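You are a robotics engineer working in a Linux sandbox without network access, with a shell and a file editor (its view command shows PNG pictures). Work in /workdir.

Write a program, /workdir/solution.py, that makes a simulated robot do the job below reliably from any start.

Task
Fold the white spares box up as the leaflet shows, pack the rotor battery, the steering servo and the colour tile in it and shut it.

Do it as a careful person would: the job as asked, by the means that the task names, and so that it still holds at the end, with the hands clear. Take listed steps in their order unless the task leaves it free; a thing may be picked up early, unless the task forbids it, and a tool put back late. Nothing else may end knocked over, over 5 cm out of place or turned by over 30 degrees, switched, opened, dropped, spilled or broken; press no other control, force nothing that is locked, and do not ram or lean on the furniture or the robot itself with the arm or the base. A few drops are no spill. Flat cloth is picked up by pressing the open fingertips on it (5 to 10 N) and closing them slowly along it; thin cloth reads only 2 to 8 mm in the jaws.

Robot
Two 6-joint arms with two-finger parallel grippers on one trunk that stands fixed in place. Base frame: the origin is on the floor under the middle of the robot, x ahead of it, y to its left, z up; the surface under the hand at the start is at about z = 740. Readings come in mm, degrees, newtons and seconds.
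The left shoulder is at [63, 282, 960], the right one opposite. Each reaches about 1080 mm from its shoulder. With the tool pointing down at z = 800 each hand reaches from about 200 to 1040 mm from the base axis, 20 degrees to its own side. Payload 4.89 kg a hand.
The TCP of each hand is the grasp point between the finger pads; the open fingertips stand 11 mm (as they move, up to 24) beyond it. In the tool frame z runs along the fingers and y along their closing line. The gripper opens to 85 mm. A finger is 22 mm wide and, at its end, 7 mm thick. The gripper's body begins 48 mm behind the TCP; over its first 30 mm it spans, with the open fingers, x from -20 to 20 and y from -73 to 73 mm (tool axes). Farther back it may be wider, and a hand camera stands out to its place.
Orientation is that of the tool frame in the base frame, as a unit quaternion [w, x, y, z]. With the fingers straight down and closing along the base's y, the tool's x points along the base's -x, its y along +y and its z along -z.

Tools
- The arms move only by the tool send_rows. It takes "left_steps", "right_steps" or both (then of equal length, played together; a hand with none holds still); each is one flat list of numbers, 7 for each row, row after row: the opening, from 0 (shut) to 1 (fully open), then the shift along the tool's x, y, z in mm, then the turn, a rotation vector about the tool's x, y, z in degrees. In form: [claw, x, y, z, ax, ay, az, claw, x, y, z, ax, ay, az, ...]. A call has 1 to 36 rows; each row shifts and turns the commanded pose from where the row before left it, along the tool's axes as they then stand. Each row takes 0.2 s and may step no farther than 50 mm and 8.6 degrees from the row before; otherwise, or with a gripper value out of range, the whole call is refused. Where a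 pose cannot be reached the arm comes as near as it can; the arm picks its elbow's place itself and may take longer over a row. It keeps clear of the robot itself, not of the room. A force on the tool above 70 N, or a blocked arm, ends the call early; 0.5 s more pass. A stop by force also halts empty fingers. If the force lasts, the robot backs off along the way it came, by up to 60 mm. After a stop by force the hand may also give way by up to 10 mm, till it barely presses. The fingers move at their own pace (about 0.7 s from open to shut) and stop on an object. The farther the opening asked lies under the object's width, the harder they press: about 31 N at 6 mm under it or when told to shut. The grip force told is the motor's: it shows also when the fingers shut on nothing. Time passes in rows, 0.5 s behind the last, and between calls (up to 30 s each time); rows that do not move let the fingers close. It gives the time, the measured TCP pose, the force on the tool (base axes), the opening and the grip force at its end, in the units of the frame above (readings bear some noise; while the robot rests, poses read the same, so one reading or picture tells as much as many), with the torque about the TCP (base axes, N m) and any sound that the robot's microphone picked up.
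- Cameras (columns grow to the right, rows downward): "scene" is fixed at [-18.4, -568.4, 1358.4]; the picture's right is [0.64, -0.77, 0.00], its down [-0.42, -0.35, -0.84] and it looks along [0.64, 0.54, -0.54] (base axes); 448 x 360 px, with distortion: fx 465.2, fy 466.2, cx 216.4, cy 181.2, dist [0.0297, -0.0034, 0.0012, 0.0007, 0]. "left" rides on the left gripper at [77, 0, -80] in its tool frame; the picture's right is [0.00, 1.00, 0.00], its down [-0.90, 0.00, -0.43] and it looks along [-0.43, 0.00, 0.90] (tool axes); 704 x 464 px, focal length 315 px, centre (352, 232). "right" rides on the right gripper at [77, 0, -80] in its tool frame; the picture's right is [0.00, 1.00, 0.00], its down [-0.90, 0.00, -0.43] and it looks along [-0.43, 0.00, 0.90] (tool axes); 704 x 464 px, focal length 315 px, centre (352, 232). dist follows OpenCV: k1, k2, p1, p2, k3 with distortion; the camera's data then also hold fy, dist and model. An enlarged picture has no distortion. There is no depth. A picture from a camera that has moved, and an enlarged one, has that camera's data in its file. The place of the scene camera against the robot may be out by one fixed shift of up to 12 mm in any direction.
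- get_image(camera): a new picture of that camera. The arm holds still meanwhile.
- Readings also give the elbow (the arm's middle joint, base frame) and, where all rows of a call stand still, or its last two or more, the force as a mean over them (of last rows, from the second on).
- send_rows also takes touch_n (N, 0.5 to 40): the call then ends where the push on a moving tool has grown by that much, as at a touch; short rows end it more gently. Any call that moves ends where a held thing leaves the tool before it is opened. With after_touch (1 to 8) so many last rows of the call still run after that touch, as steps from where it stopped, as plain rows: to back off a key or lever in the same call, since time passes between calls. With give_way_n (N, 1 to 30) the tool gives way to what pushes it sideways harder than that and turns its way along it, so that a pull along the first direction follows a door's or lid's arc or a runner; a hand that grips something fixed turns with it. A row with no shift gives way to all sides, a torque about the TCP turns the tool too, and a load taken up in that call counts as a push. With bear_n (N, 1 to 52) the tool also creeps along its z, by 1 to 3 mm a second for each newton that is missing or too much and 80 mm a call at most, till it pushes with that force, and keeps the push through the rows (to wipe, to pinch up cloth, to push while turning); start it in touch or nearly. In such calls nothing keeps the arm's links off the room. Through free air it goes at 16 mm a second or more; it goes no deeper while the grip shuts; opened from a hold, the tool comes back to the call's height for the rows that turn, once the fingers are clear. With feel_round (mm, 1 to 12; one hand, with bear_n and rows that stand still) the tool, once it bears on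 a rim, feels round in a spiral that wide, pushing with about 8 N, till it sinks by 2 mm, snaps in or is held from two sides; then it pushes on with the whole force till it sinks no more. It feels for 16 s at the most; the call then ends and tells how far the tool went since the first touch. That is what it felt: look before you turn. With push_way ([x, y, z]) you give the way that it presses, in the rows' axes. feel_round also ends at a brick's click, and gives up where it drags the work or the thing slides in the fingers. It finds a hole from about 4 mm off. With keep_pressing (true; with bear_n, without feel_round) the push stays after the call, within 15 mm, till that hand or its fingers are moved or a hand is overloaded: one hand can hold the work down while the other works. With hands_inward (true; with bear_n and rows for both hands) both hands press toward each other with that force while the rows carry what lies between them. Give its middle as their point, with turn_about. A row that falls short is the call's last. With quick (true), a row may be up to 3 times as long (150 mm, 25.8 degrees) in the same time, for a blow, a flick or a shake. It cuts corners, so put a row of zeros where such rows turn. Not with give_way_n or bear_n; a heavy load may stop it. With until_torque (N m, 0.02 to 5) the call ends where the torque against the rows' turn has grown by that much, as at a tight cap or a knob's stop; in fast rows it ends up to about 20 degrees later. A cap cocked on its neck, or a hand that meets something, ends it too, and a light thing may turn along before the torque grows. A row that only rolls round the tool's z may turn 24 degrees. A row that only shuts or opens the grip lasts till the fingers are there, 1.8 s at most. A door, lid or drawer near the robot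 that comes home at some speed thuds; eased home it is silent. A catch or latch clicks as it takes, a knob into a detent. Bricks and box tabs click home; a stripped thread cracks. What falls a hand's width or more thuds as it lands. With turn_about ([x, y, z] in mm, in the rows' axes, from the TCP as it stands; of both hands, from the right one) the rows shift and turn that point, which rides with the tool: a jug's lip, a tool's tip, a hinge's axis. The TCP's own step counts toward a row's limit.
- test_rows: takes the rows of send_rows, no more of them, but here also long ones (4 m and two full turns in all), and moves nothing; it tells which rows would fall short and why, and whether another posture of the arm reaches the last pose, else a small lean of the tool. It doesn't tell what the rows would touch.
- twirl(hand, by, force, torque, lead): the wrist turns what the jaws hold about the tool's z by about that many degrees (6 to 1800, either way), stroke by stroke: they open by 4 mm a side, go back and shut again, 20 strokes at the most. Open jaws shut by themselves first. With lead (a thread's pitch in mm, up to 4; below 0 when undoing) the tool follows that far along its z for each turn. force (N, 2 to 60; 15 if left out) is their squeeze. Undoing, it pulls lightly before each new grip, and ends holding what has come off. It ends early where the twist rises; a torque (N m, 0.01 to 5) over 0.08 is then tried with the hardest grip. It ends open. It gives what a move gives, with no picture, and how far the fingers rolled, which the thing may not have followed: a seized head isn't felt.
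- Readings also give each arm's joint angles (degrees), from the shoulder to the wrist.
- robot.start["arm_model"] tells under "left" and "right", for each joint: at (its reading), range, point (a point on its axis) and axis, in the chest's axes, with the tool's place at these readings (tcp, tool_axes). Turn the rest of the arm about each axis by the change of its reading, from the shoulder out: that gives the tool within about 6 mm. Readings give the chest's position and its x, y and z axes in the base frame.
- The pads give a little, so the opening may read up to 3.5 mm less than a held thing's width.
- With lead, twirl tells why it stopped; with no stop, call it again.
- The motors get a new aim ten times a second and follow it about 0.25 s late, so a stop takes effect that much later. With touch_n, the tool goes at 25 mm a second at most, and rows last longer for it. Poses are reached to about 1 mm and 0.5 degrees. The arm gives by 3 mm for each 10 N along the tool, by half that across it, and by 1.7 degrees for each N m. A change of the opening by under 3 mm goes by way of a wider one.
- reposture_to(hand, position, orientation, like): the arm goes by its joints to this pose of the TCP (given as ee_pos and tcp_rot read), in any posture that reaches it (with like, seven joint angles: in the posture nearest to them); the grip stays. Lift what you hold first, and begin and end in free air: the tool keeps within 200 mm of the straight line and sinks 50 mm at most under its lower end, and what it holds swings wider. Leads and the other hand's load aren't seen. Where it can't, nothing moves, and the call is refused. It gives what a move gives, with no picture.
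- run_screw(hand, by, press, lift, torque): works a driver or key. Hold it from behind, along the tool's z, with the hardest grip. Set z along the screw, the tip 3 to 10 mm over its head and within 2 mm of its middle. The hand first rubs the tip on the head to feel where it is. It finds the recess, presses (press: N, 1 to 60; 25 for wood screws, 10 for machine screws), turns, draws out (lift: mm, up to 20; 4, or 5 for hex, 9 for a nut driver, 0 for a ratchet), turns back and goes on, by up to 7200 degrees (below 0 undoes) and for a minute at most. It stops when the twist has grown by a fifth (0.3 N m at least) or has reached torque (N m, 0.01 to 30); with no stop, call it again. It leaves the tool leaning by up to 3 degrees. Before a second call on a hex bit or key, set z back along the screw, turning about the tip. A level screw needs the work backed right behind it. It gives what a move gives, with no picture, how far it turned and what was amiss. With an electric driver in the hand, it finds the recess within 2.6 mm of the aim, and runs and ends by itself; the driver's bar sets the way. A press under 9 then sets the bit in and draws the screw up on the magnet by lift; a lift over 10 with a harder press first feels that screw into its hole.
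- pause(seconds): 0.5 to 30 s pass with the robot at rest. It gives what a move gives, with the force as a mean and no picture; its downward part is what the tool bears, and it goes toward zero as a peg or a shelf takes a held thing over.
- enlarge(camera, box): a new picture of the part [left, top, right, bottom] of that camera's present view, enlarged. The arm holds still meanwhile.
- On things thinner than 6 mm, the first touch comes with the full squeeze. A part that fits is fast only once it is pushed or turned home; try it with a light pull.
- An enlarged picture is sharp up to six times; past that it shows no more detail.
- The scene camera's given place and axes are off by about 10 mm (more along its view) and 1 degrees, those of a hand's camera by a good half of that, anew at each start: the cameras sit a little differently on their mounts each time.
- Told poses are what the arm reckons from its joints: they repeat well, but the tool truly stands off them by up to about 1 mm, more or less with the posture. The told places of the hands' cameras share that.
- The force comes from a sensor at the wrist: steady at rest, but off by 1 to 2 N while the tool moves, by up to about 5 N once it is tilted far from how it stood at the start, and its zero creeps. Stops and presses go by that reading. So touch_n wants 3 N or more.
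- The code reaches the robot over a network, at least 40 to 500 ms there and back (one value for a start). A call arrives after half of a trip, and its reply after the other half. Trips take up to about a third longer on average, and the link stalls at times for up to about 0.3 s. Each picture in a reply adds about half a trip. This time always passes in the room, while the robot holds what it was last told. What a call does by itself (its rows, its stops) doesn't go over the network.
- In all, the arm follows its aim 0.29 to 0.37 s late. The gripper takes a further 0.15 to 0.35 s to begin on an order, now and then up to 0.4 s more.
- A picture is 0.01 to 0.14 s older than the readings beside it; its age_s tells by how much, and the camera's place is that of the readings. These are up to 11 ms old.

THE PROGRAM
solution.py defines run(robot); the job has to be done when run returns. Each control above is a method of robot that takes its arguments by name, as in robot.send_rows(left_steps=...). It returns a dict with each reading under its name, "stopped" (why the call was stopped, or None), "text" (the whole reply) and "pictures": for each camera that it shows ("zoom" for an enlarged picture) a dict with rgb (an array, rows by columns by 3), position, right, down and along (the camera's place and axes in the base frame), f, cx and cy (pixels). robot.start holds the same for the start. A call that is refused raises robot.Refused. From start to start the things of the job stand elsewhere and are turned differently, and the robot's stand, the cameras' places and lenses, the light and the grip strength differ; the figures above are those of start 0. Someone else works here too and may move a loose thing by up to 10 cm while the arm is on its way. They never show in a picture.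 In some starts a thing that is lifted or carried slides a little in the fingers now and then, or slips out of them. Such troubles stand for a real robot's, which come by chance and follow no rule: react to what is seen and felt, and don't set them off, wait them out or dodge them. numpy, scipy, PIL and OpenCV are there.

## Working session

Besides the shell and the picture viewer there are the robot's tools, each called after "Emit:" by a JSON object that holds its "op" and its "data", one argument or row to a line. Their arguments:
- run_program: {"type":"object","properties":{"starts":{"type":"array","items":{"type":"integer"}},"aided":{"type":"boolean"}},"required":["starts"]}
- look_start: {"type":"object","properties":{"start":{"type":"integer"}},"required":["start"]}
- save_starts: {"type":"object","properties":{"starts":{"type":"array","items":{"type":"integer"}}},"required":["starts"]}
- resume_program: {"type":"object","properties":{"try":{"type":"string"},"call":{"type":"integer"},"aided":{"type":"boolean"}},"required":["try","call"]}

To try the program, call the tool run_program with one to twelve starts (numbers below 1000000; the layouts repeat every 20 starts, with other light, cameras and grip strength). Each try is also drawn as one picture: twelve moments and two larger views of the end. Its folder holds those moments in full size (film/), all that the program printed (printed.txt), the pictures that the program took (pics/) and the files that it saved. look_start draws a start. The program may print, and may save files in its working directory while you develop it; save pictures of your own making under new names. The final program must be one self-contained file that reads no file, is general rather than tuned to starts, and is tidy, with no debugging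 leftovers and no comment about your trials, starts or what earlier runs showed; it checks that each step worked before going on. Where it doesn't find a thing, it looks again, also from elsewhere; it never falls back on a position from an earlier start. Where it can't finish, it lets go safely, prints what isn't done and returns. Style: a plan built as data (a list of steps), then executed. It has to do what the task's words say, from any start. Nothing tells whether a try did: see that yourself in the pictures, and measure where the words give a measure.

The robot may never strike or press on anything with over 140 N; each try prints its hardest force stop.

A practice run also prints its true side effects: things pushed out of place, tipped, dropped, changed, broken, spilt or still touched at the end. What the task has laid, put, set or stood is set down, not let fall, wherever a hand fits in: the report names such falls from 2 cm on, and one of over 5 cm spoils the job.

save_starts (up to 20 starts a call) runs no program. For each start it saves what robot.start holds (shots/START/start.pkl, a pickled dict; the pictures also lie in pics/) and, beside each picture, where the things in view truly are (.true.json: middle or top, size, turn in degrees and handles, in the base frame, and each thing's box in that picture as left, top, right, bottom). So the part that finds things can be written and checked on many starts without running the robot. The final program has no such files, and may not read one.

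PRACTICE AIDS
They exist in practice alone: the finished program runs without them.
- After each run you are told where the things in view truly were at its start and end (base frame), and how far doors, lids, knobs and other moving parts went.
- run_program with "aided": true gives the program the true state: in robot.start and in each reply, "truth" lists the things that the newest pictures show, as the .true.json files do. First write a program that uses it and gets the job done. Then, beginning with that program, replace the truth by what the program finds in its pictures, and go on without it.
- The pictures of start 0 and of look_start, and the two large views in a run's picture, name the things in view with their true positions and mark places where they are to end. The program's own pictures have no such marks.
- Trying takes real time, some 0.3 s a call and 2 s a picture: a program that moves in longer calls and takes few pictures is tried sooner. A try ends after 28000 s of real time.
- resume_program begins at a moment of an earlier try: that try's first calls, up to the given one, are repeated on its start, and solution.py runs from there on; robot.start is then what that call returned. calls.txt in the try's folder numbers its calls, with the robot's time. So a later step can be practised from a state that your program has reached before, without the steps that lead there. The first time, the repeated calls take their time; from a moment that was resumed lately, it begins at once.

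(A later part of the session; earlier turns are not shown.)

```bash
cd /workdir; cat src/e_steps.py
```

```text
# ---------------------------------------------------------------- the steps

def search_blank(job):
    """A rough pose of the blank, from the scene camera or else from the hands' cameras."""
    def views():
        yield View(job.arms.call('get_image', camera='scene')['pictures']['scene'])
        for camera in SEARCH[:4]:
            hand = 'left' if camera[1] > 0 else 'right'
            job.make_way(hand)
            yield job.look(hand, job.box.local(BASE.world(camera)))

    for view in views():
        score, guess = match_box(view, Frame(550, 0, 0), BLANK, 320, 50, cell=4.0, aside=9.0)
        if score > 0.4:
            return guess
    raise Trouble('the blank was not to be seen')


def survey(job):
    """Finds the blank, the spares and the free table, and calibrates the hands' cameras on the blank."""
    job.box = search_blank(job)
    views = []
    for hand in HANDS:
        job.mounts[hand][:] = 0
        job.make_way(hand)
        for camera, yaw in SURVEY[hand]:
            views.append(job.look(hand, camera, yaw))
            if len(views) == 1:
                job.box = match_box(views[0], job.box, BLANK, 130, 20)[1]
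    found = fit_box(views, job.box, BLANK, list(job.mounts.values()))
    require(found, 'the pictures of the blank do not agree')
    job.box = found
    for spare in SPARES:
        sightings = [(np.linalg.norm(view.camera()[0] - place.origin), place) for view in views
                     for place in [find_mark(view, spare.marks[0], job.box, 600)] if place]
        if sightings:
            job.places[spare] = min(sightings, key=lambda sighting: sighting[0])[1]
    job.table = TableMap(views, job.box, job.places.values())
    for spare in SPARES:
        if spare not in job.places:
            job.table = TableMap(views, job.box, [*job.places.values(), job.find_spare(spare)])


def best_place(job):
    """Where the blank lies best: square, on the table and clear of the leaflet; and the spares in the way there."""
    outline, table, here = dense_outline(), job.table, job.box
    middle = here.world((0, -60, 0))

    def fixed_cost(box):
        points = box.world(outline)
        return (4 * max(0, 46 - table.read(table.clear, points).min()) + max(0, 12 - table.read(table.inside, points).min())
                + 2 * max(0, abs(box.yaw) - 6) + 0.2 * max(0, 450 - box.x) + 0.1 * max(0, abs(box.y - 45) - 50)
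                + (box is not here) * (20 + 0.1 * box.gap(here)))

    options = [here] + [Frame(middle[0] + dx, middle[1] + dy, yaw).moved(0, 60)
                        for yaw in {*np.arange(-12, 13, 4.0), here.yaw} for dx in np.arange(-90, 91, 6)
                        for dy in np.arange(-90, 91, 15)]
    best = (math.inf, here, [])
    for cost, box in sorted(((fixed_cost(box), box) for box in options), key=lambda option: option[0]):
        if cost >= best[0]:
            break
        swept = np.array([here.toward(box, share).world(outline) for share in np.linspace(0.15, 1, 7)])
        if table.read(table.clear, swept).min() < min(table.read(table.clear, here.world(outline)).min(), 12):
            continue
        hit = [spare for spare, place in job.places.items()
               if spare_gap(spare, place, box.world(LANES)) < LANE_ROOM + 5
               or box is not here and spare_gap(spare, place, swept) < min(8, spare_gap(spare, place, here.world(outline)))]
        if cost + 30 * len(hit) < best[0]:
            best = (cost + 30 * len(hit), box, hit)
    return best[1:]


def slide_blank(job, goal):
    """Presses on the blank with both hands and draws it toward the goal; it lags behind, as the fingers slip on it."""
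    start, axes = job.box, pointing()
    spots = {'left': point(0, 110), 'right': point(0, -205)}
    job.arms.move([{hand: job.pose(at_height(spot, 200), axes, 0.3) for hand, spot in spots.items()}], mm=40)
    for hand, spot in spots.items():
        job.travel(hand, at_height(spot, 28), axes, 0.3)
        height = job.touch_down(hand, CARD)
        require(height is not None and height > 1, 'the hand met no card')
        spots[hand] = at_height(spot, height - 3.5)
    legs = []
    for share in np.linspace(0, 1.25, 6):
        job.box = start.toward(goal, share)
        legs.append({hand: job.pose(spot, axes, 0.3) for hand, spot in spots.items()})
    job.arms.move(legs, mm=8, degrees=1.5)
    job.arms.move([{hand: job.pose(at_height(spot, job.headroom), axes, 0.3) for hand, spot in spots.items()}])
    job.box = start.toward(goal, 0.8)


def make_room(job):
    """Slides the blank and moves the spares till the fingers have room all round it."""
    for _ in range(6):
        goal, in_the_way = best_place(job)
        for spare in in_the_way:
            job.set_aside(spare, [job.box, goal])
        if goal is job.box:
            return
        slide_blank(job, goal)
        job.make_way('right')
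        job.relocate('right', FLOOR_BY_LEFT.lookout + 40 * V + 50 * Z)
    require(job.table.read(job.table.clear, job.box.world(LANES)).min() > 15, 'there is no room for the fingers')


def fold_panel(job, hold, panel, yaw, angle, seconds, least, edges):
    """Folds a panel up from the table and past square, so far that it springs back to no less than the least angle."""
    hand, axes = hold.worker, pointing(yaw)
    job.hold(hold, at_height(panel.hinge, 0) + panel.out * (panel.length + 16))
    felt = job.prise_up(hand, panel, axes)
    job.swing_over(hand, felt, axes, angle, seconds)
    view = job.look(hand, hold.lookout * (0, 1, 1) + (panel.hinge[0] - 15) * U)
    stands = job.panel_angle(view, panel, 25) or outline_angle(view, job.box, panel.cut_edge, np.arange(25, 90))
    require(stands >= least, f'it stands at only {stands} degrees')
    job.edges -= edges


def fold_ear(job, hold, ear):
    """Sweeps an ear from outside round past square, across the end of the floor."""
    hand, axes = hold.worker, pointing(0, 12, ear.out)
    job.hold(hold)

    def blade(angle):
        normal = ear.outside(angle)
        return ear.face(angle, 42) + normal * (BLADE * abs(normal @ axes[:, 0]) + 7.5 * abs(normal @ axes[:, 1]))

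    job.travel(hand, blade(-70) + 40 * Z, axes)
    job.trace(hand, [blade(-70)] + [blade(a) for a in np.linspace(-60, 145, 18)], axes)
    job.wait(3)
    job.trace(hand, [blade(a) for a in np.linspace(145, 72, 9)] + [at_height(blade(72), job.headroom)], axes)
    stands = job.panel_angle(job.hold(hold), ear)
    require(stands is not None and 65 <= stands <= 105, f'it stands at {stands} degrees')


def raise_front(job):
    """Lifts the front wall and the inner wall by the free edge, till they stay off the table."""
    hand, axes, along = 'left', pointing(-90), FRONT_WALL.along
    job.hold(FLOOR_BY_RIGHT, LANES[0])
    felt, radius = job.feel_edge(hand, FRONT_WALL._replace(length=97.0), axes, 14)
    level = felt.hinge[2] - 1.5

    def blade(wall, fold, reach):
        return felt.hinge + 50.5 * along(wall) + reach * along(wall + fold) + 1.5 * along(wall + fold - 90) + BLADE * V

    if radius is not None:
        job.trace(hand, [blade(np.interp(a, [0, 10, 25], [0, 4, 7]), a, radius - 50.5) - 0.4 * Z
                         for a in np.linspace(0, 56, 13)[1:]], axes)
    outside = at_height(felt.hinge, level) + (felt.length + BLADE + 5) * V
    job.trace(hand, [job.tip(hand) + 26 * V, outside + 8 * Z, outside + 0.5 * Z], axes, mm=10)
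    under = [blade(wall, fold, 46.5) - 11 * Z
             for wall, fold in ((0, 15), (3, 25), (7, 33), (13, 37), (20, 39), (28, 40), (36, 40), (43, 40), (50, 40))]
    over = [blade(wall, 40, reach) for wall, reach in ((60, 33), (70, 30), (80, 28), (88, 27))]
    job.trace(hand, [at_height(p, max(p[2], level + 0.5)) for p in under] + over, axes)
    job.wait(2)
    job.trace(hand, over[-2::-1] + [point(0, 150, 85), point(0, 175, 90)], axes)
    view = job.look(hand, FLOOR_BY_RIGHT.lookout)
    require(table_shows(view, job.box, (-70, 30), (156, 170)), 'the front wall has not come up')
    job.edges -= {'flat front'}


def roll_front(job):
    """Rolls the inner wall over the ears between the open jaws and presses its tabs into their slots."""
    hand, along = 'left', FRONT_WALL.along
    if not job.holding:
        job.make_way('right')
        job.relocate('right', FLOOR_BY_LEFT.lookout)
        job.pin(FLOOR_BY_RIGHT)

    def jaws(contact, heading, opening, lean):
        """The jaws with the inner finger on the inner wall's face, which points along heading."""
        thickness = np.interp(heading + lean, [172, 188], [6, 0])
        tip = contact + thickness * along(heading) + (thickness + opening / 2) * along(-lean)
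        return {hand: job.pose(tip, pointing(0, lean, V), opening / JAW)}

    def drawing(wall, fold):
        heading = wall + fold
        return jaws(FRONT_WALL.hinge + FRONT_WALL.length * along(wall) + 6.8 * along(heading - 10)
                    + 31 * along(heading) + 1.5 * along(heading - 90), heading, 52, 17)

    def pivoting(wall, heading):
        """The inner wall turns over the top of the ears while the outer pad backs the front wall."""
        contact = point(0, 67, 45.3) + 24 * along(heading) + 3 * along(heading - 90)
        return jaws(contact, heading, (FRONT_WALL.face(wall, 0) - contact) @ FRONT_WALL.outside(wall), 90 - wall)

    job.travel(hand, point(0, 195, 90), pointing(0, 17, V), 52 / JAW)
    job.arms.move([drawing(20, 25), drawing(35, 35)])
    job.arms.move([drawing(*way) for way in ((45, 42), (55, 50), (61, 58), (66, 67), (69, 78), (71, 92))], mm=6, may_stop=True)
    for way in ((73, 183), (75, 200), (77, 215), (80, 230), (84, 245), (88, 258), (90, 270)):
        job.arms.move([pivoting(*way)], mm=6, may_stop=True)
    axes, wall = pointing(), point(0, 68.3, 11)
    for _ in range(4):
        job.trace(hand, [point(0, 61, 20)], axes, 26 / JAW, mm=4, may_stop=True)
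        job.trace(hand, [point(0, 59, 5)], axes, 30 / JAW, mm=4, may_stop=True)
        job.trace(hand, [point(0, 64, 7)], axes, 0.0, may_stop=True)
        job.trace(hand, [wall], axes, 0.0, mm=1, may_stop=True)
        if job.arms.opening(hand) < 12:
            break
    for depth in (4, 8, 12):
        job.trace(hand, [wall - depth * Z], axes, mm=1, may_stop=True)
    job.trace(hand, [wall], axes, 0.6, may_stop=True)
    job.travel(hand, at_height(wall, WALL_HEIGHT + 12), axes)
    require(job.touch_down(hand, WALL_HEIGHT) is not None, 'the front wall does not stand')
    job.shift(hand, -14 * Z, mm=1, touch_n=28)
    height = job.tip(hand)[2]
    view = job.look(hand, FLOOR_BY_RIGHT.lookout)
    require(height < WALL_HEIGHT + 1.5 and table_shows(view, job.box, (-70, 30), (82, 115)), 'the tabs are not in their slots')
    job.edges |= {'front rim', 'side rims'}


def flap_edge(wall, lid):
    """The folded flap's cut edge with the back wall and the lid at these angles."""
    hinge, along, inward = lid_panel(wall, lid)
    return hinge + 133 * along + 37.8 * (cosd(100) * along + sind(100) * inward) + np.outer(np.linspace(-65, 10, 40), U)


def back_wall_angle(job, view):
    return edge_angle(view, job.box, lambda wall: flap_edge(wall, SPRUNG_LID), np.arange(-10, 80, 0.5))


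def open_lid_angle(job):
    """The lid's angle to the sprung-back wall, or None if the wings hold that wall upright."""
    job.make_way('left')
    view = job.relocate('left', point(-90, -10, 340))
    if table_shows(view, job.box, (-60, 60), (-108, -92)):
        return None
    return edge_angle(view, job.box, lambda lid: flap_edge(45, lid), np.arange(-15, 65, 0.5)) or SPRUNG_LID


def lift_by_flap(job, hand):
    """Takes the standing flap between the jaws and lifts the lid and the back wall by it, as one straight piece."""
    def grasp(wall, flap, claw, depth=15):
        tip = BACK_WALL.hinge + 180.2 * BACK_WALL.along(wall) + depth * BACK_WALL.along(wall + flap)
        return {hand: job.pose(tip, pointing(0, wall + flap - 90, V), claw)}

    job.fly(hand, grasp(0, 100, 0.35, 55)[hand])
    require(not job.arms.move([grasp(0, 100, 0.35)], mm=5, touch_n=5), 'the jaws did not get round the flap')
    job.arms.move([grasp(0, 100, 0.0)])
    job.arms.move([grasp(wall, 100 - wall / 8, 0.0) for wall in np.linspace(0, 45, 16)[1:]])
    job.wait(2)
    job.arms.move([grasp(wall, 139 - wall, 0.0) for wall in np.linspace(45, 15, 9)[1:]])
    job.arms.move([grasp(15, 124, 0.5)], may_stop=True)
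    job.arms.move([grasp(15, 110, 0.5, 70)], may_stop=True)


def raise_back(job):
    """Brings the back wall up square and lets it spring back half way."""
    hand, hold, lean = 'right', TRAY_BY_LEFT, 35
    stands = back_wall_angle(job, job.hold(hold, point(0, -275)))
    if stands is None or stands < 5:
        lift_by_flap(job, hand)
    job.headroom = 200.0
    axes, shaft = pointing(90, lean, -V), point(0, -sind(lean), cosd(lean))
    corner = BLADE * np.cross(U, shaft)

    def under(angle):
        overlap = np.interp(angle, [6, 25, 55, 90], [12, 20, 24, 50])
        if angle < 90 - lean:
            return BACK_WALL.hinge + 181.7 * BACK_WALL.along(angle) - overlap * shaft + corner
        return BACK_WALL.face(angle, 181.7 - overlap) + corner

    rising = [under(a) for a in np.linspace(10, 90, 21)]
    over = [lid_face(a) + corner for a in (8, 16, 22)]
    job.travel(hand, rising[0] + 30 * shaft - 15 * V, axes)
    job.trace(hand, [rising[0] - 15 * V] + rising + over, axes)
    job.wait(5)
    job.trace(hand, over[::-1] + rising[:7:-1] + [rising[8] - 40 * V], axes)
    stands = back_wall_angle(job, job.hold(hold))
    require(stands is not None and stands > 38, f'the back wall stands at {stands} degrees')


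def lid_face(lid):
    """The point near the lid's end, on its outside, with the back wall upright."""
    hinge, along, inward = lid_panel(90, lid)
    return hinge + 112 * along - CARD / 2 * inward


def pack(job, spare):
    if job.holding:
        job.park(job.holding.hand)
    if not job.carried:
        job.make_way('left')
        job.relocate('left', OVER_TRAY)
        job.pick_up(spare)
    hand = job.carried[0]
    height = WALL_HEIGHT + 12
    route = [at_height(spare.spot, height)]
    if job.tip(hand)[1] < -90:
        route = [at_height(job.tip(hand), 180), at_height(spare.spot, 180), *route]
    job.carry(route, spare.yaw)
    job.set_down(CARD)
    place = job.find_spare(spare)
    off = job.box.local(place.origin)[:2] - spare.spot
    askew = wrap(place.yaw - job.box.yaw - spare.yaw, 90)
    require(abs(off[0]) < 7 and abs(off[1]) < 20 and abs(askew) < 12, f'the {spare.name} lies off its place')


def tuck_wings(job, lid):
    """Squeezes the wings in between both hands and brings the lid down by them till they are inside the box."""
    sides = dict(zip(HANDS, (FAR, NEAR) if within_reach('left', job.box.world((150, -150, 0))) else (NEAR, FAR)))

    def squeeze(wall, lid, wing, clear=0.0, higher=0.0):
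        leg = {}
        for hand, side in sides.items():
            corner = raised_wing(side, wall, lid).face(wing, 22) + clear * side * U + higher * Z
            leg[hand] = job.pose(corner + BLADE * point(side * cosd(9), 0, -sind(9)), pointing(0, 9, side * U))
        return leg

    job.park('left')
    for hand in sorted(HANDS, key=sides.get, reverse=True):
        job.fly(hand, squeeze(45, lid, 50, 25, 90)[hand])
    job.arms.move([squeeze(45, lid, 50, 25)])
    job.arms.move([squeeze(45, lid, wing) for wing in (50, 60, 70, 80, 88, 96)], mm=5)
    way = ((52, 9), (58, 10), (66, 12), (74, 14), (82, 17), (88, 21), (90, 28), (90, 36), (90, 44), (90, 50), (90, 55),
           (90, 60), (90, 64), (90, 68), (90, 71))
    job.arms.move([squeeze(wall, max(lid, further), 96) for wall, further in way], mm=10)
    job.arms.move([squeeze(90, 71, 96, 20, 5)], mm=4)
    job.arms.move([squeeze(90, 71, 96, 25, 80)])
    for hand in sorted(HANDS, key=sides.get):
        job.park(hand)


def shut_lid(job):
    hand, axes = 'right', pointing(90)
    lid = open_lid_angle(job)
    if lid is not None:
        tuck_wings(job, lid)
        require(open_lid_angle(job) is None, 'the lid has sprung open again')
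    job.make_way(hand)
    job.travel(hand, lid_face(60) - BLADE * V + 20 * Z, axes)
    job.trace(hand, [lid_face(a) - BLADE * V for a in (60, 68, 76, 84, 89, 93)], axes, mm=3, touch_n=25)
    job.wait(1)
    job.rise(hand)
    job.wait(5)
    view = job.look(hand, point(-170, 0, 300))
    require(table_shows(view, job.box, (-60, 60), (-125, -100)), 'the back wall is not up')
    require(table_shows(view, job.box, (-60, 60), (95, 112)), 'the flap is outside')
    require(table_shows(view, job.box, (101, 104), (20, 55), 52), 'the lid or its far wing stands proud')
    require(job.panel_angle(view, SIDES[NEAR], 70, 110) is not None, 'the near wing is outside')


Step = namedtuple('Step', 'name action arguments')
PLAN = [
    Step('find the blank and the spares', survey, ()),
    Step('make room round the blank', make_room, ()),
    Step('fold the far side up', fold_panel, (FLOOR_BY_LEFT, SIDES[FAR], 0, 172, 5, 84, set())),
    Step('fold the near side up', fold_panel, (FLOOR_BY_LEFT, SIDES[NEAR], 0, 172, 5, 84, {'flat sides'})),
    Step('fold the near back ear in', fold_ear, (FLOOR_BY_LEFT, EARS[NEAR, BACK])),
    Step('fold the far back ear in', fold_ear, (FLOOR_BY_LEFT, EARS[FAR, BACK])),
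    Step('fold the far front ear in', fold_ear, (FLOOR_BY_RIGHT, EARS[FAR, FRONT])),
    Step('fold the near front ear in', fold_ear, (FLOOR_BY_RIGHT, EARS[NEAR, FRONT])),
    Step('raise the front wall', raise_front, ()),
    Step('roll the inner wall into its slots', roll_front, ()),
    Step('fold the far wing up', fold_panel, (LID_BY_LEFT, WINGS[FAR], 0, 98, 0.5, 35, set())),
    Step('fold the near wing up', fold_panel, (LID_BY_LEFT, WINGS[NEAR], 0, 98, 0.5, 35, {'flat wings'})),
    Step('fold the flap up', fold_panel, (LID_BY_LEFT, FLAP, 90, 172, 5, 90, {'flat flap'})),
    Step('raise the back wall', raise_back, ()),
    Step('pack the rotor battery', pack, (BATTERY,)),
    Step('pack the steering servo', pack, (SERVO,)),
    Step('pack the colour tile', pack, (TILE,)),
    Step('shut the lid with its wings and flap inside', shut_lid, ()),
]
ATTEMPTS = 3


def attempt(job, step):
    for number in range(ATTEMPTS):
        try:
            if number:
                job.recover()
            step.action(job, *step.arguments)
            return True
        except Trouble as trouble:
            print(f'{step.name}: {trouble}')
    return False


def run(robot):
    job = Job(robot)
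    left = list(PLAN)
    while left and attempt(job, left[0]):
        print(f'done: {left.pop(0).name}')
    attempt(job, Step('take the hands away', Job.withdraw, ()))
    if left:
        print('not done: ' + '; '.join(step.name for step in left))
```

```bash
cd /workdir; cat src/z_dbg.py build.py lg.sh ed.py mont.py; ls runs
```

```text
# ======== development hooks ========
import pickle, traceback, os
np.set_printoptions(precision=1, suppress=True, linewidth=200)
DBG = dict(truth={}, seen={}, job=None, verbose=False)
_NM={'right side':'RS','left side':'LS','right front ear':'RF','left front ear':'LF','right back ear':'RB','left back ear':'LB','front wall':'FW','wall top':'WT','inner wall':'IW','back wall':'BW','lid':'LID','lid flap':'FL','right lid wing':'RW','left lid wing':'LW'}
def _changes():
    out=[]
    for k,v in _NM.items():
        t=DBG['truth'].get(k)
        if t and abs(t['now']-DBG['seen'].get(k,0))>1.5: DBG['seen'][k]=t['now']; out.append(f"{v}={t['now']:.0f}")
    return ' '.join(out)
def _boxerr(job):
    t=DBG['truth'].get('box')
    return '' if not t else f"box{job.box.x:.1f},{job.box.y:.1f},{job.box.yaw:.1f} err{np.r_[job.box.local(t['centre'])[:2],wrap(t['yaw']+180-job.box.yaw)]}"
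_call=Arms.call
def _call2(self,control,**a):
    r=_call(self,control,**a); DBG['n']=DBG.get('n',0)+1
    for t in r.get('truth') or []: DBG['truth'][t['name'].replace('white spares box','').strip() or 'box']=t
    job=DBG['job']
    heard=[l for l in r['text'].split('\n') if 'heard' in l or 'short' in l]
    hs=[h for h in HANDS if h+'_steps' in a]
    stop=(r.get('stopped') or '')
    if job and (hs or control=='pause'):
        print(f"  #{DBG['n']} t={r['clock']:.0f}",_changes(),*[f"|{h[0]} {job.tip(h)} F{job.force(h)} o{self.opening(h):.0f}"+(f" g{self.readings[h+'_grip_force']:.0f}" if 2<self.opening(h)<45 and self.readings[h+'_grip_force']>3 else '') for h in hs or HANDS],stop[:90],*heard)
    return r
Arms.call=_call2
_div=Arms.divide
def _div2(self,*a):
    poses=_div(self,*a); job=DBG['job']
    if job: DBG.setdefault('poses',[]).extend((DBG.get('i'),h,job.box.local(p.place),job.box.axes.T@p.axes) for row in poses for h,p in row.items())
    return poses
Arms.divide=_div2
_rel=Job.spot_box
def _rel2(self,view):
    v=_rel(self,view); print('  look','NONE' if v is None else f'{v:.1f}',_boxerr(self),_changes()); return v
Job.spot_box=_rel2
_ea=edge_angle
def edge_angle(*a):
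    r=_ea(*a); print('  angle',r); return r
_sp=Job.spot_spare
def _sp2(self,spare,*a,**k):
    p=_sp(self,spare,*a,**k); t=DBG['truth'].get(spare.name)
    if p: print('  spare',spare.name,self.box.local(p.origin)[:2],f'{p.yaw:.0f}','' if not t else f"err {p.local(t['centre'])[:2]} {wrap(t['yaw']-p.yaw,90):.0f}")
    return p
Job.spot_spare=_sp2
_bp=best_place
def best_place(job):
    g,hit=_bp(job); print('  plan',_boxerr(job),'->',f'{g.x:.0f},{g.y:.0f},{g.yaw:.0f}',[s.name for s in hit],{s.name:job.box.local(p.origin)[:2] for s,p in job.places.items()},job.mounts); return g,hit
def _save(job,i):
    st={k:v for k,v in job.__dict__.items() if k!='arms'}
    def pl(f): return (f.x,f.y,f.yaw)
    holds=[FLOOR_BY_LEFT,FLOOR_BY_RIGHT,LID_BY_LEFT,TRAY_BY_LEFT]
    d=dict(i=i,n=DBG.get('n',0),box=pl(job.box),edges=job.edges,mounts=job.mounts,level=job.level,headroom=job.headroom,
           places={s.name:pl(p) for s,p in job.places.items()},holding=[k for k,h in enumerate(holds) if h is job.holding],
           aim={h:tuple(p) for h,p in job.arms.aim.items()},table=None if job.table is None else (job.table.inside.astype(np.float16),job.table.clear.astype(np.float16)))
    pickle.dump(d,open(f'state{i}.pkl','wb'))
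def _load(job,d):
    holds=[FLOOR_BY_LEFT,FLOOR_BY_RIGHT,LID_BY_LEFT,TRAY_BY_LEFT]
    job.box=Frame(*d['box']); job.edges=set(d['edges']); job.mounts=d['mounts']; job.level=d['level']; job.headroom=d['headroom']
    job.places={s:Frame(*d['places'][s.name]) for s in SPARES if s.name in d['places']}
    job.holding=holds[d['holding'][0]] if d['holding'] else None
    job.arms.aim={h:Pose(*p) for h,p in d['aim'].items()}
    job.table=TableMap.__new__(TableMap); job.table.inside,job.table.clear=[t.astype(np.float32) for t in d['table']]; DBG['n']=d['n']
    return d['i']
RESUME=None; STOP=99; TRIES=3
#CONFIG
def run(robot):
    global ATTEMPTS
    ATTEMPTS=TRIES
    job=DBG['job']=Job(robot); i=0; log=[]
    for t in robot.start.get('truth') or []: DBG['truth'][t['name'].replace('white spares box','').strip() or 'box']=t
    if RESUME:
        import base64,zlib
        i=_load(job,pickle.loads(zlib.decompress(base64.b64decode(RESUME))))
    while i<min(len(PLAN),STOP):
        _save(job,i); DBG['i']=i; print(f"== {i} {PLAN[i].name} (after call {DBG.get('n',0)})")
        try: ok=attempt(job,PLAN[i])
        except Exception: traceback.print_exc(); print(traceback.format_exc()); ok=False
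        if not ok: break
        i+=1
    if i==len(PLAN): attempt(job, Step('take the hands away', Job.withdraw, ()))
    print('END at step',i,{v:round(DBG['truth'][k]['now']) for k,v in _NM.items() if k in DBG['truth']})
    pickle.dump(DBG.get('poses'),open('poses.pkl','wb'))
    open('log.txt','w').write('\n'.join(_LOG))
    _print('\n'.join(l for l in _LOG if not l.startswith(('  ','=='))))
_LOG=[]; _print=print
def print(*a): _LOG.append(' '.join(str(x) for x in a))
"""build.py final | dev [stop=N] [tries=N] [resume=runs/X/stateN.pkl] [extra=file.py]"""
import sys,base64,zlib
parts=['a_base','b_vision','c_arms','d_job','e_steps']
s=''.join(open(f'/workdir/src/{p}.py').read() for p in parts)
if sys.argv[1]=='dev':
    o=dict(a.split('=') for a in sys.argv[2:]); cfg=f"STOP={o.get('stop',99)}; TRIES={o.get('tries',3)}\n"
    if 'resume' in o:
        import pickle; raw=open(o['resume'],'rb').read(); print('resume after call',pickle.loads(raw)['n'])
        cfg+='RESUME=%r\n'%base64.b64encode(zlib.compress(raw,9))
    if 'extra' in o: cfg+=open(o['extra']).read()+'\n'
    s+=open('/workdir/src/z_dbg.py').read().replace('#CONFIG\n',cfg)
open('/workdir/solution.py','w').write(s); compile(s,'s','exec')
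#!/bin/bash
# lg.sh run_start from to
sed -n "/== $2 /,/== $3 /p" /workdir/runs/$1/log.txt | grep -v "^  spare" | sed 's/stopped in row/STOP/; s/(left hand): //; s/(right hand): //; s/the force on the tool changed[^h]*has[a-z ;]*//; s/the force on the tool changed by as much as was asked;[a-z ]\{0,12\}/touch /; s/the held thing left the tool.*/left/; s/  */ /g' | cut -c1-170
def sub(f,a,b):
    s=open(f).read(); assert s.count(a)==1,(f,a,s.count(a)); open(f,'w').write(s.replace(a,b))
A='src/a_base.py'; B='src/b_vision.py'; C='src/c_arms.py'; D='src/d_job.py'; E='src/e_steps.py'; Z='src/z_dbg.py'
import sys
from PIL import Image
def mont(files,out,cols,scale=1.0):
    ims=[Image.open(f).convert('RGB') for f in files]
    w=max(i.width for i in ims);h=max(i.height for i in ims)
    w=int(w*scale);h=int(h*scale)
    rows=(len(ims)+cols-1)//cols
    M=Image.new('RGB',(w*cols,h*rows))
    for k,i in enumerate(ims):
        M.paste(i.resize((int(i.width*scale),int(i.height*scale)),Image.LANCZOS),((k%cols)*w,(k//cols)*h))
    M.save(out)
if __name__=='__main__':
    mont(sys.argv[4:],sys.argv[1],int(sys.argv[2]),float(sys.argv[3]))
002_start1
003_start3
004_start3
005_start3
006_start3
007_start3
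008_start3
009_start3
010_start3
011_start3
012_start3
013_start3
014_start3
015_start3
016_start3
017_start3
018_start3
019_start3
020_start3
021_start3
022_start3
023_start3
024_start3
025_start3
026_start3
027_start3
028_start10
028_start11
028_start15
028_start5
028_start7
028_start8
029_start11
029_start3
029_start5
030_start3
031_start3
032_start3
033_start3
034_start3
035_start3
036_start20
036_start22
036_start27
036_start29
036_start30
037_start22
037_start27
037_start41
037_start44
037_start45
037_start48
037_start56
037_start58
038_start45
```

```bash
cd /workdir; for s in 27 44 22 48; do echo "#### $s"; ./lg.sh 037_start$s 13 14 | head -60; done
```

```text
#### 27
== 13 raise the back wall (after call 192)
 #193 t=379 |l [ -1.3 -148.1 18.7] F[ 1. -0.5 -0.1] o50 STOP 3 left
 #194 t=380 |l [ -2.2 -147.6 109.5] F[ 0.5 -0.1 -0.7] o50 
 #195 t=383 |l [ -1.6 100.4 199.7] F[ 0.4 -0.5 0.2] o50 
 #196 t=385 |r [ -13.4 -139.6 249. ] F[-0.1 -0. 0.1] o85 
 look 2.2 box412.1,69.6,-4.8 err[-0.1 0.4 -0.2] 
 #198 t=388 |l [-0.5 9.6 61.7] F[0.5 0. 0. ] o50 
 #199 t=391 |l [-0.5 10.1 12.9] F[ 0.7 -0.3 -0.1] o50 
 #200 t=393 |l [-0.4 10. 8.1] F[ 0.6 -0.3 0.3] o50 STOP 6 touch 
 #201 t=394 |l [ 0.5 10.1 7.3] F[-1.8 -0.6 33. ] o53 
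 #202 t=395 |r [ -13.4 -140.5 249.1] F[-0. 0.5 0.1] o85 
 look 0.2 box412.3,69.6,-4.9 err[-0.3 0.4 -0.1] 
 angle -3.5
 #204 t=398 |r [ -0.5 -242.9 55.7] F[ 0.5 0.5 -0.2] o30 
 #205 t=400 |r [ -0.2 -249.8 16.7] F[ 0.4 -0.1 0.1] o30 
 #206 t=402 |r [ -0.2 -248.7 16. ] F[1.4 2.9 0. ] o3 
 #207 t=405 RB=84 WT=88 IW=91 BW=35 LID=14 FL=89 |r [ -0.5 -186.5 138.2] F[ 1.8 4.5 -7. ] o3 
 #208 t=408 |l [0.4 9.9 7.3] F[-2. -1.9 32.7] o53 |r [ -0.4 -186.6 138.3] F[ 2.6 4.2 -6.7] o3 
 #209 t=410 LID=5 FL=122 |r [ -0.4 -234.5 58.1] F[1.8 2.4 0.2] o3 
 #210 t=412 FL=100 |r [ -0.3 -234.8 57.7] F[ 0.8 0.7 -0.2] o43 
 #211 t=413 BW=10 |r [ -0.5 -206. 105.9] F[ 1.2 -0.2 -1.1] o43 
 #212 t=414 RB=80 |r [ -0.9 -206. 199.9] F[ 1.2 0.1 -1.1] o43 
 #213 t=419 |r [ -1. -283.5 40.7] F[-3.5 0.3 3. ] o0 
 #214 t=425 RB=82 BW=27 LID=91 |r [ -0.7 -39.8 146.8] F[-3.8 -0.1 4. ] o0 
 #215 t=430 |l [ 0.9 10. 7.2] F[-1.9 -0.9 32.9] o53 |r [ -0.6 -40. 146.5] F[-3.2 -0.2 3.6] o0 
 #216 t=435 BW=10 LID=32 FL=82 |r [ -0.6 -242.8 98.3] F[-3.9 0.7 2.8] o0 
 #217 t=436 RB=80 |r [ -0.6 -242.7 200.8] F[-3.4 0.4 2.1] o0 
 #218 t=439 |r [ -13.8 -139.6 249.3] F[-0.1 -0. -0.1] o85 
 look 2.1 box413.9,69.2,-5.0 err[-1. 0.8 0. ] 
 angle 28.0
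raise the back wall: the back wall stands at 28.0 degrees
 #220 t=441 |l [-2.2 10.1 17.2] F[0.9 0.4 0.1] o50 STOP 3 left
 #221 t=443 |l [ -2.3 10.3 199.6] F[ 1.2 0.2 -1. ] o50 
 #222 t=446 |l [ 1. 99.7 199.7] F[ 0.8 -0.8 0.5] o50 
 #223 t=448 |r [ -12.5 -140.4 249.1] F[-0.5 0.5 0.1] o85 
 look 1.0 box413.4,69.3,-4.8 err[-0.5 0.7 -0.2] 
 #225 t=452 |l [ 0.1 10.2 62.1] F[ 0.8 0.2 -0.2] o50 
 #226 t=455 |l [ 0.6 10.2 13. ] F[ 1.1 0.3 -0.2] o50 
 #227 t=456 |l [ 0.7 10.3 8. ] F[0.8 0.4 0.4] o50 STOP 6 touch 
 #228 t=458 |l [ 1.3 10.2 7. ] F[-1.3 -0.9 32.9] o53 
 #229 t=459 |r [ -13.8 -140.8 249.8] F[-0.3 0.2 -0.1] o85 
 look 0.5 box413.5,69.3,-5.0 err[-0.6 0.7 -0. ] 
 angle 28.0
 #231 t=463 |r [ -0.9 -283.3 40.4] F[-3.4 0.1 3.3] o0 
 #232 t=469 BW=12 FL=93 |r [ -0.4 -39.9 147. ] F[-3.8 -0. 2.6] o0 
 #233 t=475 |l [ 1.6 10.4 7.1] F[-1.2 -0.3 33.4] o53 |r [ -0.3 -40. 146.9] F[-3.6 0.2 2.6] o0 
 #234 t=479 BW=10 FL=84 |r [ -0.6 -242.6 99.2] F[-3.7 0.5 2.7] o0 
 #235 t=482 |r [ 0.1 -242.2 199.2] F[-3.9 0.8 2.7] o0 
 #236 t=485 |r [ -12.9 -139.7 249.4] F[-0.4 0.1 0.1] o85 
 look 1.4 box414.3,69.2,-4.7 err[-0.3 0.8 -0.3] 
 angle 28.5
raise the back wall: the back wall stands at 28.5 degrees
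 #238 t=486 |l [ 0.7 10.7 17.8] F[ 2.3 -0.2 -1.2] o50 STOP 3 left
 #239 t=488 |l [ -1.4 10.9 199.6] F[ 0.6 0.2 -1.1] o50 
 #240 t=491 |l [ -0.1 99.9 199.8] F[ 0.4 -0.6 0.7] o50 
 #241 t=492 |r [ -12.2 -139.8 249.5] F[-0.6 0.1 0. ] o85 
 look 0.5 box414.0,69.5,-4.6 err[-0.1 0.5 -0.4] 
 #243 t=496 |l [-1.5 10. 61.7] F[ 1. -0.3 -0.2] o50 
 #244 t=499 |l [-0.4 10.4 13.4] F[ 0.6 -0.2 0.5] o50 
 #245 t=501 |l [-0.6 10.8 8.3] F[ 0.6 -0.5 0.4] o50 STOP 7 touch 
#### 44
== 13 raise the back wall (after call 190)
 #191 t=375 |l [ -1.9 -146.6 15.2] F[ 0.3 0.2 -0.2] o49 STOP 3 left
 #192 t=377 |l [ -2.4 -146.2 110.3] F[-0.9 0.8 0. ] o51 
 #193 t=380 |l [ -0.8 100.3 199.9] F[-0.6 0.6 -0.5] o51 
 #194 t=382 |r [ -13.5 -139.9 250.8] F[-0.5 -0.7 0. ] o85 
 look 0.6 box470.4,-19.6,3.9 err[0.7 1.6 0.1] 
 #196 t=386 |l [-0.5 9.2 61.8] F[-0.7 0.7 -0.4] o51 
 #197 t=389 |l [-0.8 9.9 13.2] F[-0.8 0.9 0.1] o51 
 #198 t=390 |l [-1.1 9.9 7.3] F[-1. 0.8 -0.2] o51 STOP 7 touch 
 #199 t=393 |l [ 0.2 10.1 6.2] F[-4.2 0.1 31.9] o54 
 #200 t=393 |r [ -13.3 -140. 249.4] F[-0.1 -0.5 0. ] o85 
 look 0.6 box470.8,-19.9,3.9 err[0.3 1.9 0.1] 
 angle -5.0
 #202 t=396 |r [ -1.2 -242.5 56. ] F[-0.1 0.3 0.1] o29 
 #203 t=398 |r [ -0.6 -249.5 16. ] F[-0. -0.1 0. ] o29 
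 #204 t=400 |r [ -0.8 -248.2 16. ] F[-1.6 4.3 0.1] o3 
 #205 t=404 RB=84 BW=34 LID=15 FL=89 |r [ -0.9 -186.3 137.5] F[-1.2 4.7 -6.2] o3 
 #206 t=406 |l [-0.1 10.2 6.1] F[-4.3 -0.2 33.9] o55 |r [ -0.6 -186.3 137.6] F[-0.3 4.7 -6.3] o3 
 #207 t=408 BW=12 LID=5 FL=122 |r [ -0.3 -233.4 58.4] F[-0.7 5.7 -1.8] o3 
 #208 t=410 FL=99 |r [ -0.7 -234.3 58.3] F[-0.8 2.3 -1.4] o43 
 #209 t=411 RB=80 |r [ -0.9 -205.2 105.2] F[-0.6 1.5 -1.2] o43 
 #210 t=412 |r [ -0.3 -205.3 200.8] F[-0.3 1.4 -1.1] o43 
 #211 t=417 |r [ -1. -283.9 40.2] F[-0.8 -1.2 -1.2] o0 
 #212 t=423 RB=82 BW=28 LID=91 |r [ -0.5 -40.1 146.6] F[-1.1 -2.2 -0.6] o0 
 #213 t=429 |l [ 0.2 10.4 6. ] F[-3.6 -0.2 33.4] o55 |r [ -0.1 -40.2 146.7] F[-0.6 -2.2 -1.3] o0 
 #214 t=433 RB=80 BW=10 LID=32 FL=80 |r [ -0.9 -242.5 99.5] F[-0.8 -1. -1.3] o0 
 #215 t=435 |r [ -1.3 -243.1 199.6] F[-0.7 -1.1 -1.6] o0 
 #216 t=438 |r [ -13.3 -139.4 249.3] F[-0.3 -0.2 -0.4] o85 
 look 1.7 box472.3,-19.7,3.8 err[-0.2 1.7 0.2] 
 angle 27.0
raise the back wall: the back wall stands at 27.0 degrees
 #218 t=439 |l [-3.3 9.6 20.5] F[-0.8 0.9 0.1] o50 STOP 3 left
 #219 t=441 |l [ -3.1 10.1 199.9] F[-0.9 1. -0.8] o51 
 #220 t=444 |l [ 0.4 100.3 199.9] F[-0.7 1.1 -0.5] o51 
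 #221 t=445 |r [ -13. -140.6 249.1] F[-0.2 -0.1 -0.3] o85 
 look 0.9 box472.0,-19.6,4.1 err[ 0.1 1.6 -0.1] 
 #223 t=449 |l [ 1.1 10.5 61.6] F[-1.1 0.5 0.4] o51 
 #224 t=452 |l [ 0.8 10.5 13.8] F[-0.9 0.9 -0.3] o51 
 #225 t=454 |l [ 0.8 10.5 7.1] F[-1. 0.9 -0.1] o51 STOP 7 touch 
 #226 t=456 |l [ 1.6 10.3 6.4] F[-4.7 -0.1 33.5] o54 
 #227 t=457 |r [ -13.5 -139.7 249.5] F[-0.2 -0.4 0. ] o85 
 look 0.2 box471.9,-19.7,4.0 err[ 1.2 1.6 -0. ] 
 angle 27.0
 #229 t=461 |r [ -0.2 -284.2 40.9] F[-0.8 -1. -1.3] o0 
 #230 t=467 BW=12 FL=92 |r [ -1.1 -39.6 146.7] F[-0.5 -1.5 -1.1] o0 
 #231 t=473 |l [ 1.9 10.4 6.4] F[-3.9 -0.1 33.4] o54 |r [ -1.1 -39.4 146.9] F[-0.7 -1.6 -1.2] o0 
 #232 t=478 BW=10 FL=83 |r [ -0.2 -242.6 98.8] F[-0.6 -1. -1.5] o0 
 #233 t=479 |r [ -0.3 -242.5 199.9] F[-0.9 -1.1 -1.9] o0 
 #234 t=482 |r [ -13.8 -139.5 249.7] F[ 0.1 -0.5 -0.5] o85 
 look 2.1 box473.3,-19.9,3.7 err[-0.2 1.9 0.3] 
 angle 28.5
raise the back wall: the back wall stands at 28.5 degrees
 #236 t=483 |l [-0. 10.8 20.3] F[-0.8 0.7 -0.4] o49 STOP 3 left
 #237 t=485 |l [ -0.7 11.1 200.6] F[-1. 0.9 -0.6] o51 
 #238 t=488 |l [ -0.8 99.5 199.5] F[-1.1 0.7 -0.6] o51 
 #239 t=489 |r [ -13.1 -140.4 249.7] F[-0.4 0. -0.2] o85 
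 look 1.4 box473.0,-19.5,4.1 err[ 0.1 1.5 -0.1] 
 #241 t=493 |l [-0. 9.3 62. ] F[-1. 1. -0.7] o51 
 #242 t=496 |l [-0.3 9.8 13.4] F[-1.1 0.7 -0.5] o51 
 #243 t=498 |l [-0.4 10.1 7.4] F[-0.7 0.5 0.5] o51 STOP 7 touch 
#### 22
== 13 raise the back wall (after call 214)
 #215 t=419 |l [ -3. -147.8 15.5] F[ 1.2 -0.2 -0.1] o50 STOP 3 left
 #216 t=420 |l [ -3.4 -147.7 109.7] F[ 1.5 -0.1 -0.9] o51 
 #217 t=423 |l [ -0. 100.7 198.9] F[-0.1 -0.3 -0.1] o51 
 #218 t=425 |r [ -13.8 -139.9 249.4] F[ 1.1 -0.6 -0.4] o85 
 look 2.1 box550.9,83.8,-5.3 err[2.1 0.4 0.3] 
 #220 t=429 |l [-0.1 9.6 61.1] F[1.7 0.1 0.2] o51 
 #221 t=431 |l [-0.3 9.8 12.2] F[ 2.3 0. -0.3] o51 
 #222 t=433 |l [-0.2 9.8 7.4] F[1.9 0.4 0.4] o51 STOP 6 touch 
 #223 t=435 |l [0.3 9.6 6.8] F[-4. 2.2 33.1] o52 
 #224 t=436 |r [ -13.6 -140.1 249.7] F[ 1.1 -0.1 0.3] o85 
 look 0.9 box551.6,83.5,-5.4 err[1.3 0.7 0.4] 
 angle 1.5
 #226 t=439 |r [ -0.3 -242.3 56.4] F[1.2 0.3 0.5] o30 
 #227 t=441 |r [ -0.1 -249.4 16.5] F[0.1 0.4 0.4] o30 
 #228 t=443 |r [ -0.7 -249.2 16.3] F[1.1 2.5 0.3] o3 
 #229 t=446 RB=84 WT=90 IW=89 BW=36 LID=12 FL=90 |r [ -0.5 -187.2 138.2] F[-0.2 3.1 -6.2] o3 
 #230 t=449 |l [ 0.2 10. 6.9] F[-2.1 -1. 34.9] o53 |r [ -0.3 -187.3 138.2] F[ 0.2 3.6 -6.2] o3 
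 #231 t=451 RB=80 LID=4 FL=123 |r [ -0.1 -234.4 58.1] F[-0.3 0.7 0.1] o3 
 #232 t=453 FL=99 |r [ -0.3 -234.3 58.9] F[-0.3 -0.2 0.5] o43 
 #233 t=454 BW=12 |r [ 0. -205.6 105.8] F[-0.5 -0.1 -0.5] o43 
 #234 t=456 |r [ -0.5 -205.2 199.9] F[ 0.2 -0.5 -1.2] o43 
 #235 t=460 |r [ -0.1 -284.1 40.4] F[ 1.4 -0.6 -0.6] o0 
 #236 t=466 RB=89 BW=88 LID=25 |r [ -0.1 -39.5 147.3] F[ 1.3 -1.4 0.1] o0 
 #237 t=472 |l [0.9 9.8 6.8] F[-0.6 -0.4 34.2] o53 |r [ -0.2 -39.7 147. ] F[ 1.8 -0.7 -0.2] o0 
 #238 t=476 RB=86 LB=86 BW=44 |r [ -0.5 -242.3 99.3] F[ 1.4 -0.3 -1.6] o0 
 #239 t=478 |r [ -0.7 -243. 199. ] F[ 1. 0.2 -1.4] o0 
 #240 t=481 |r [ -13.5 -139.8 248.9] F[ 0.2 -0.6 -0.2] o85 
 look 1.9 box553.2,83.3,-5.2 err[0.8 0.8 0.2] 
 angle 47.5
== 14 pack the rotor battery (after call 241)
#### 48
== 13 raise the back wall (after call 197)
 #198 t=372 |l [ -3. -148.5 17.7] F[ 0.9 0.1 -0.4] o51 STOP 3 left
 #199 t=374 |l [ -3.3 -147.8 109. ] F[ 0.4 0.3 -0.2] o51 
 #200 t=376 |l [ -0.5 101. 200.2] F[ 0.2 -1. -0.1] o51 
 #201 t=378 |r [ -14.7 -139.6 250. ] F[ 0.3 -0.1 0. ] o85 
 look 1.1 box465.3,31.0,-1.3 err[0.7 1. 0.3] 
 #203 t=382 |l [-1. 10.7 61.5] F[ 0.3 0.7 -0.5] o51 
 #204 t=384 |l [-0.7 11.3 12.3] F[0.5 0.2 0. ] o51 
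 #205 t=386 |l [-0.1 11.2 7.6] F[1.1 0.2 0.2] o51 STOP 7 touch 
 #206 t=388 |l [ 0.4 11.2 6.7] F[-2.4 -0.4 32.7] o54 
 #207 t=388 |r [ -13.6 -140.4 249.2] F[0.6 0.6 0. ] o85 
 look 0.7 box465.5,30.9,-1.5 err[0.5 1.1 0.5] 
 angle -1.5
 #209 t=391 |r [ 0.1 -242.4 56.1] F[-0.1 0.1 1.2] o30 
 #210 t=393 |r [ -0.3 -249. 16.5] F[0.4 0.4 0.8] o30 
 #211 t=394 |r [ 0.1 -248.6 16.4] F[2. 0.6 0.7] o3 
 #212 t=398 RB=85 BW=38 LID=10 FL=91 |r [ -0.5 -186.8 138.4] F[-0.4 1. -2.3] o3 
 #213 t=401 |l [ 0.5 11.1 6.6] F[-2. -1. 35.5] o54 |r [ -0. -186.6 138.5] F[-0. 1.5 -2.6] o3 
 #214 t=403 BW=14 LID=1 FL=123 |r [ 0.3 -234.1 58.2] F[0.1 0.1 1.4] o3 
 #215 t=404 FL=99 |r [ -0.3 -234.2 58. ] F[ 0.5 -0.7 1.6] o43 
 #216 t=406 RB=81 |r [ 0.3 -205.1 106.2] F[ 0.8 -1.3 1. ] o43 
 #217 t=407 |r [ 0.5 -205.4 199.6] F[ 0.7 -0.4 1. ] o43 
 #218 t=411 |r [ -0.2 -283.8 40. ] F[-0. 0.7 0.3] o0 
 #219 t=417 RB=90 BW=90 LID=21 |r [ -0.3 -40. 147.7] F[ 0.2 -0.8 0.1] o0 
 #220 t=423 |l [ 0.4 11.3 6.6] F[-1.5 -0.6 32.8] o54 |r [ -0.2 -40.2 147.7] F[ 0.5 -0.2 0.2] o0 
 #221 t=427 RB=86 LB=86 BW=45 |r [ 0.3 -242.5 98.9] F[ 0.3 1.5 -0.6] o0 
 #222 t=429 |r [ -0.2 -242.8 199.5] F[ 0.1 1.1 -1.1] o0 
 #223 t=432 |r [ -13. -139.8 249.3] F[ 0.4 -0.7 0. ] o85 
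 look 1.0 box466.4,30.7,-1.5 err[0.5 1.3 0.5] 
 angle 45.0
== 14 pack the rotor battery (after call 224)
```

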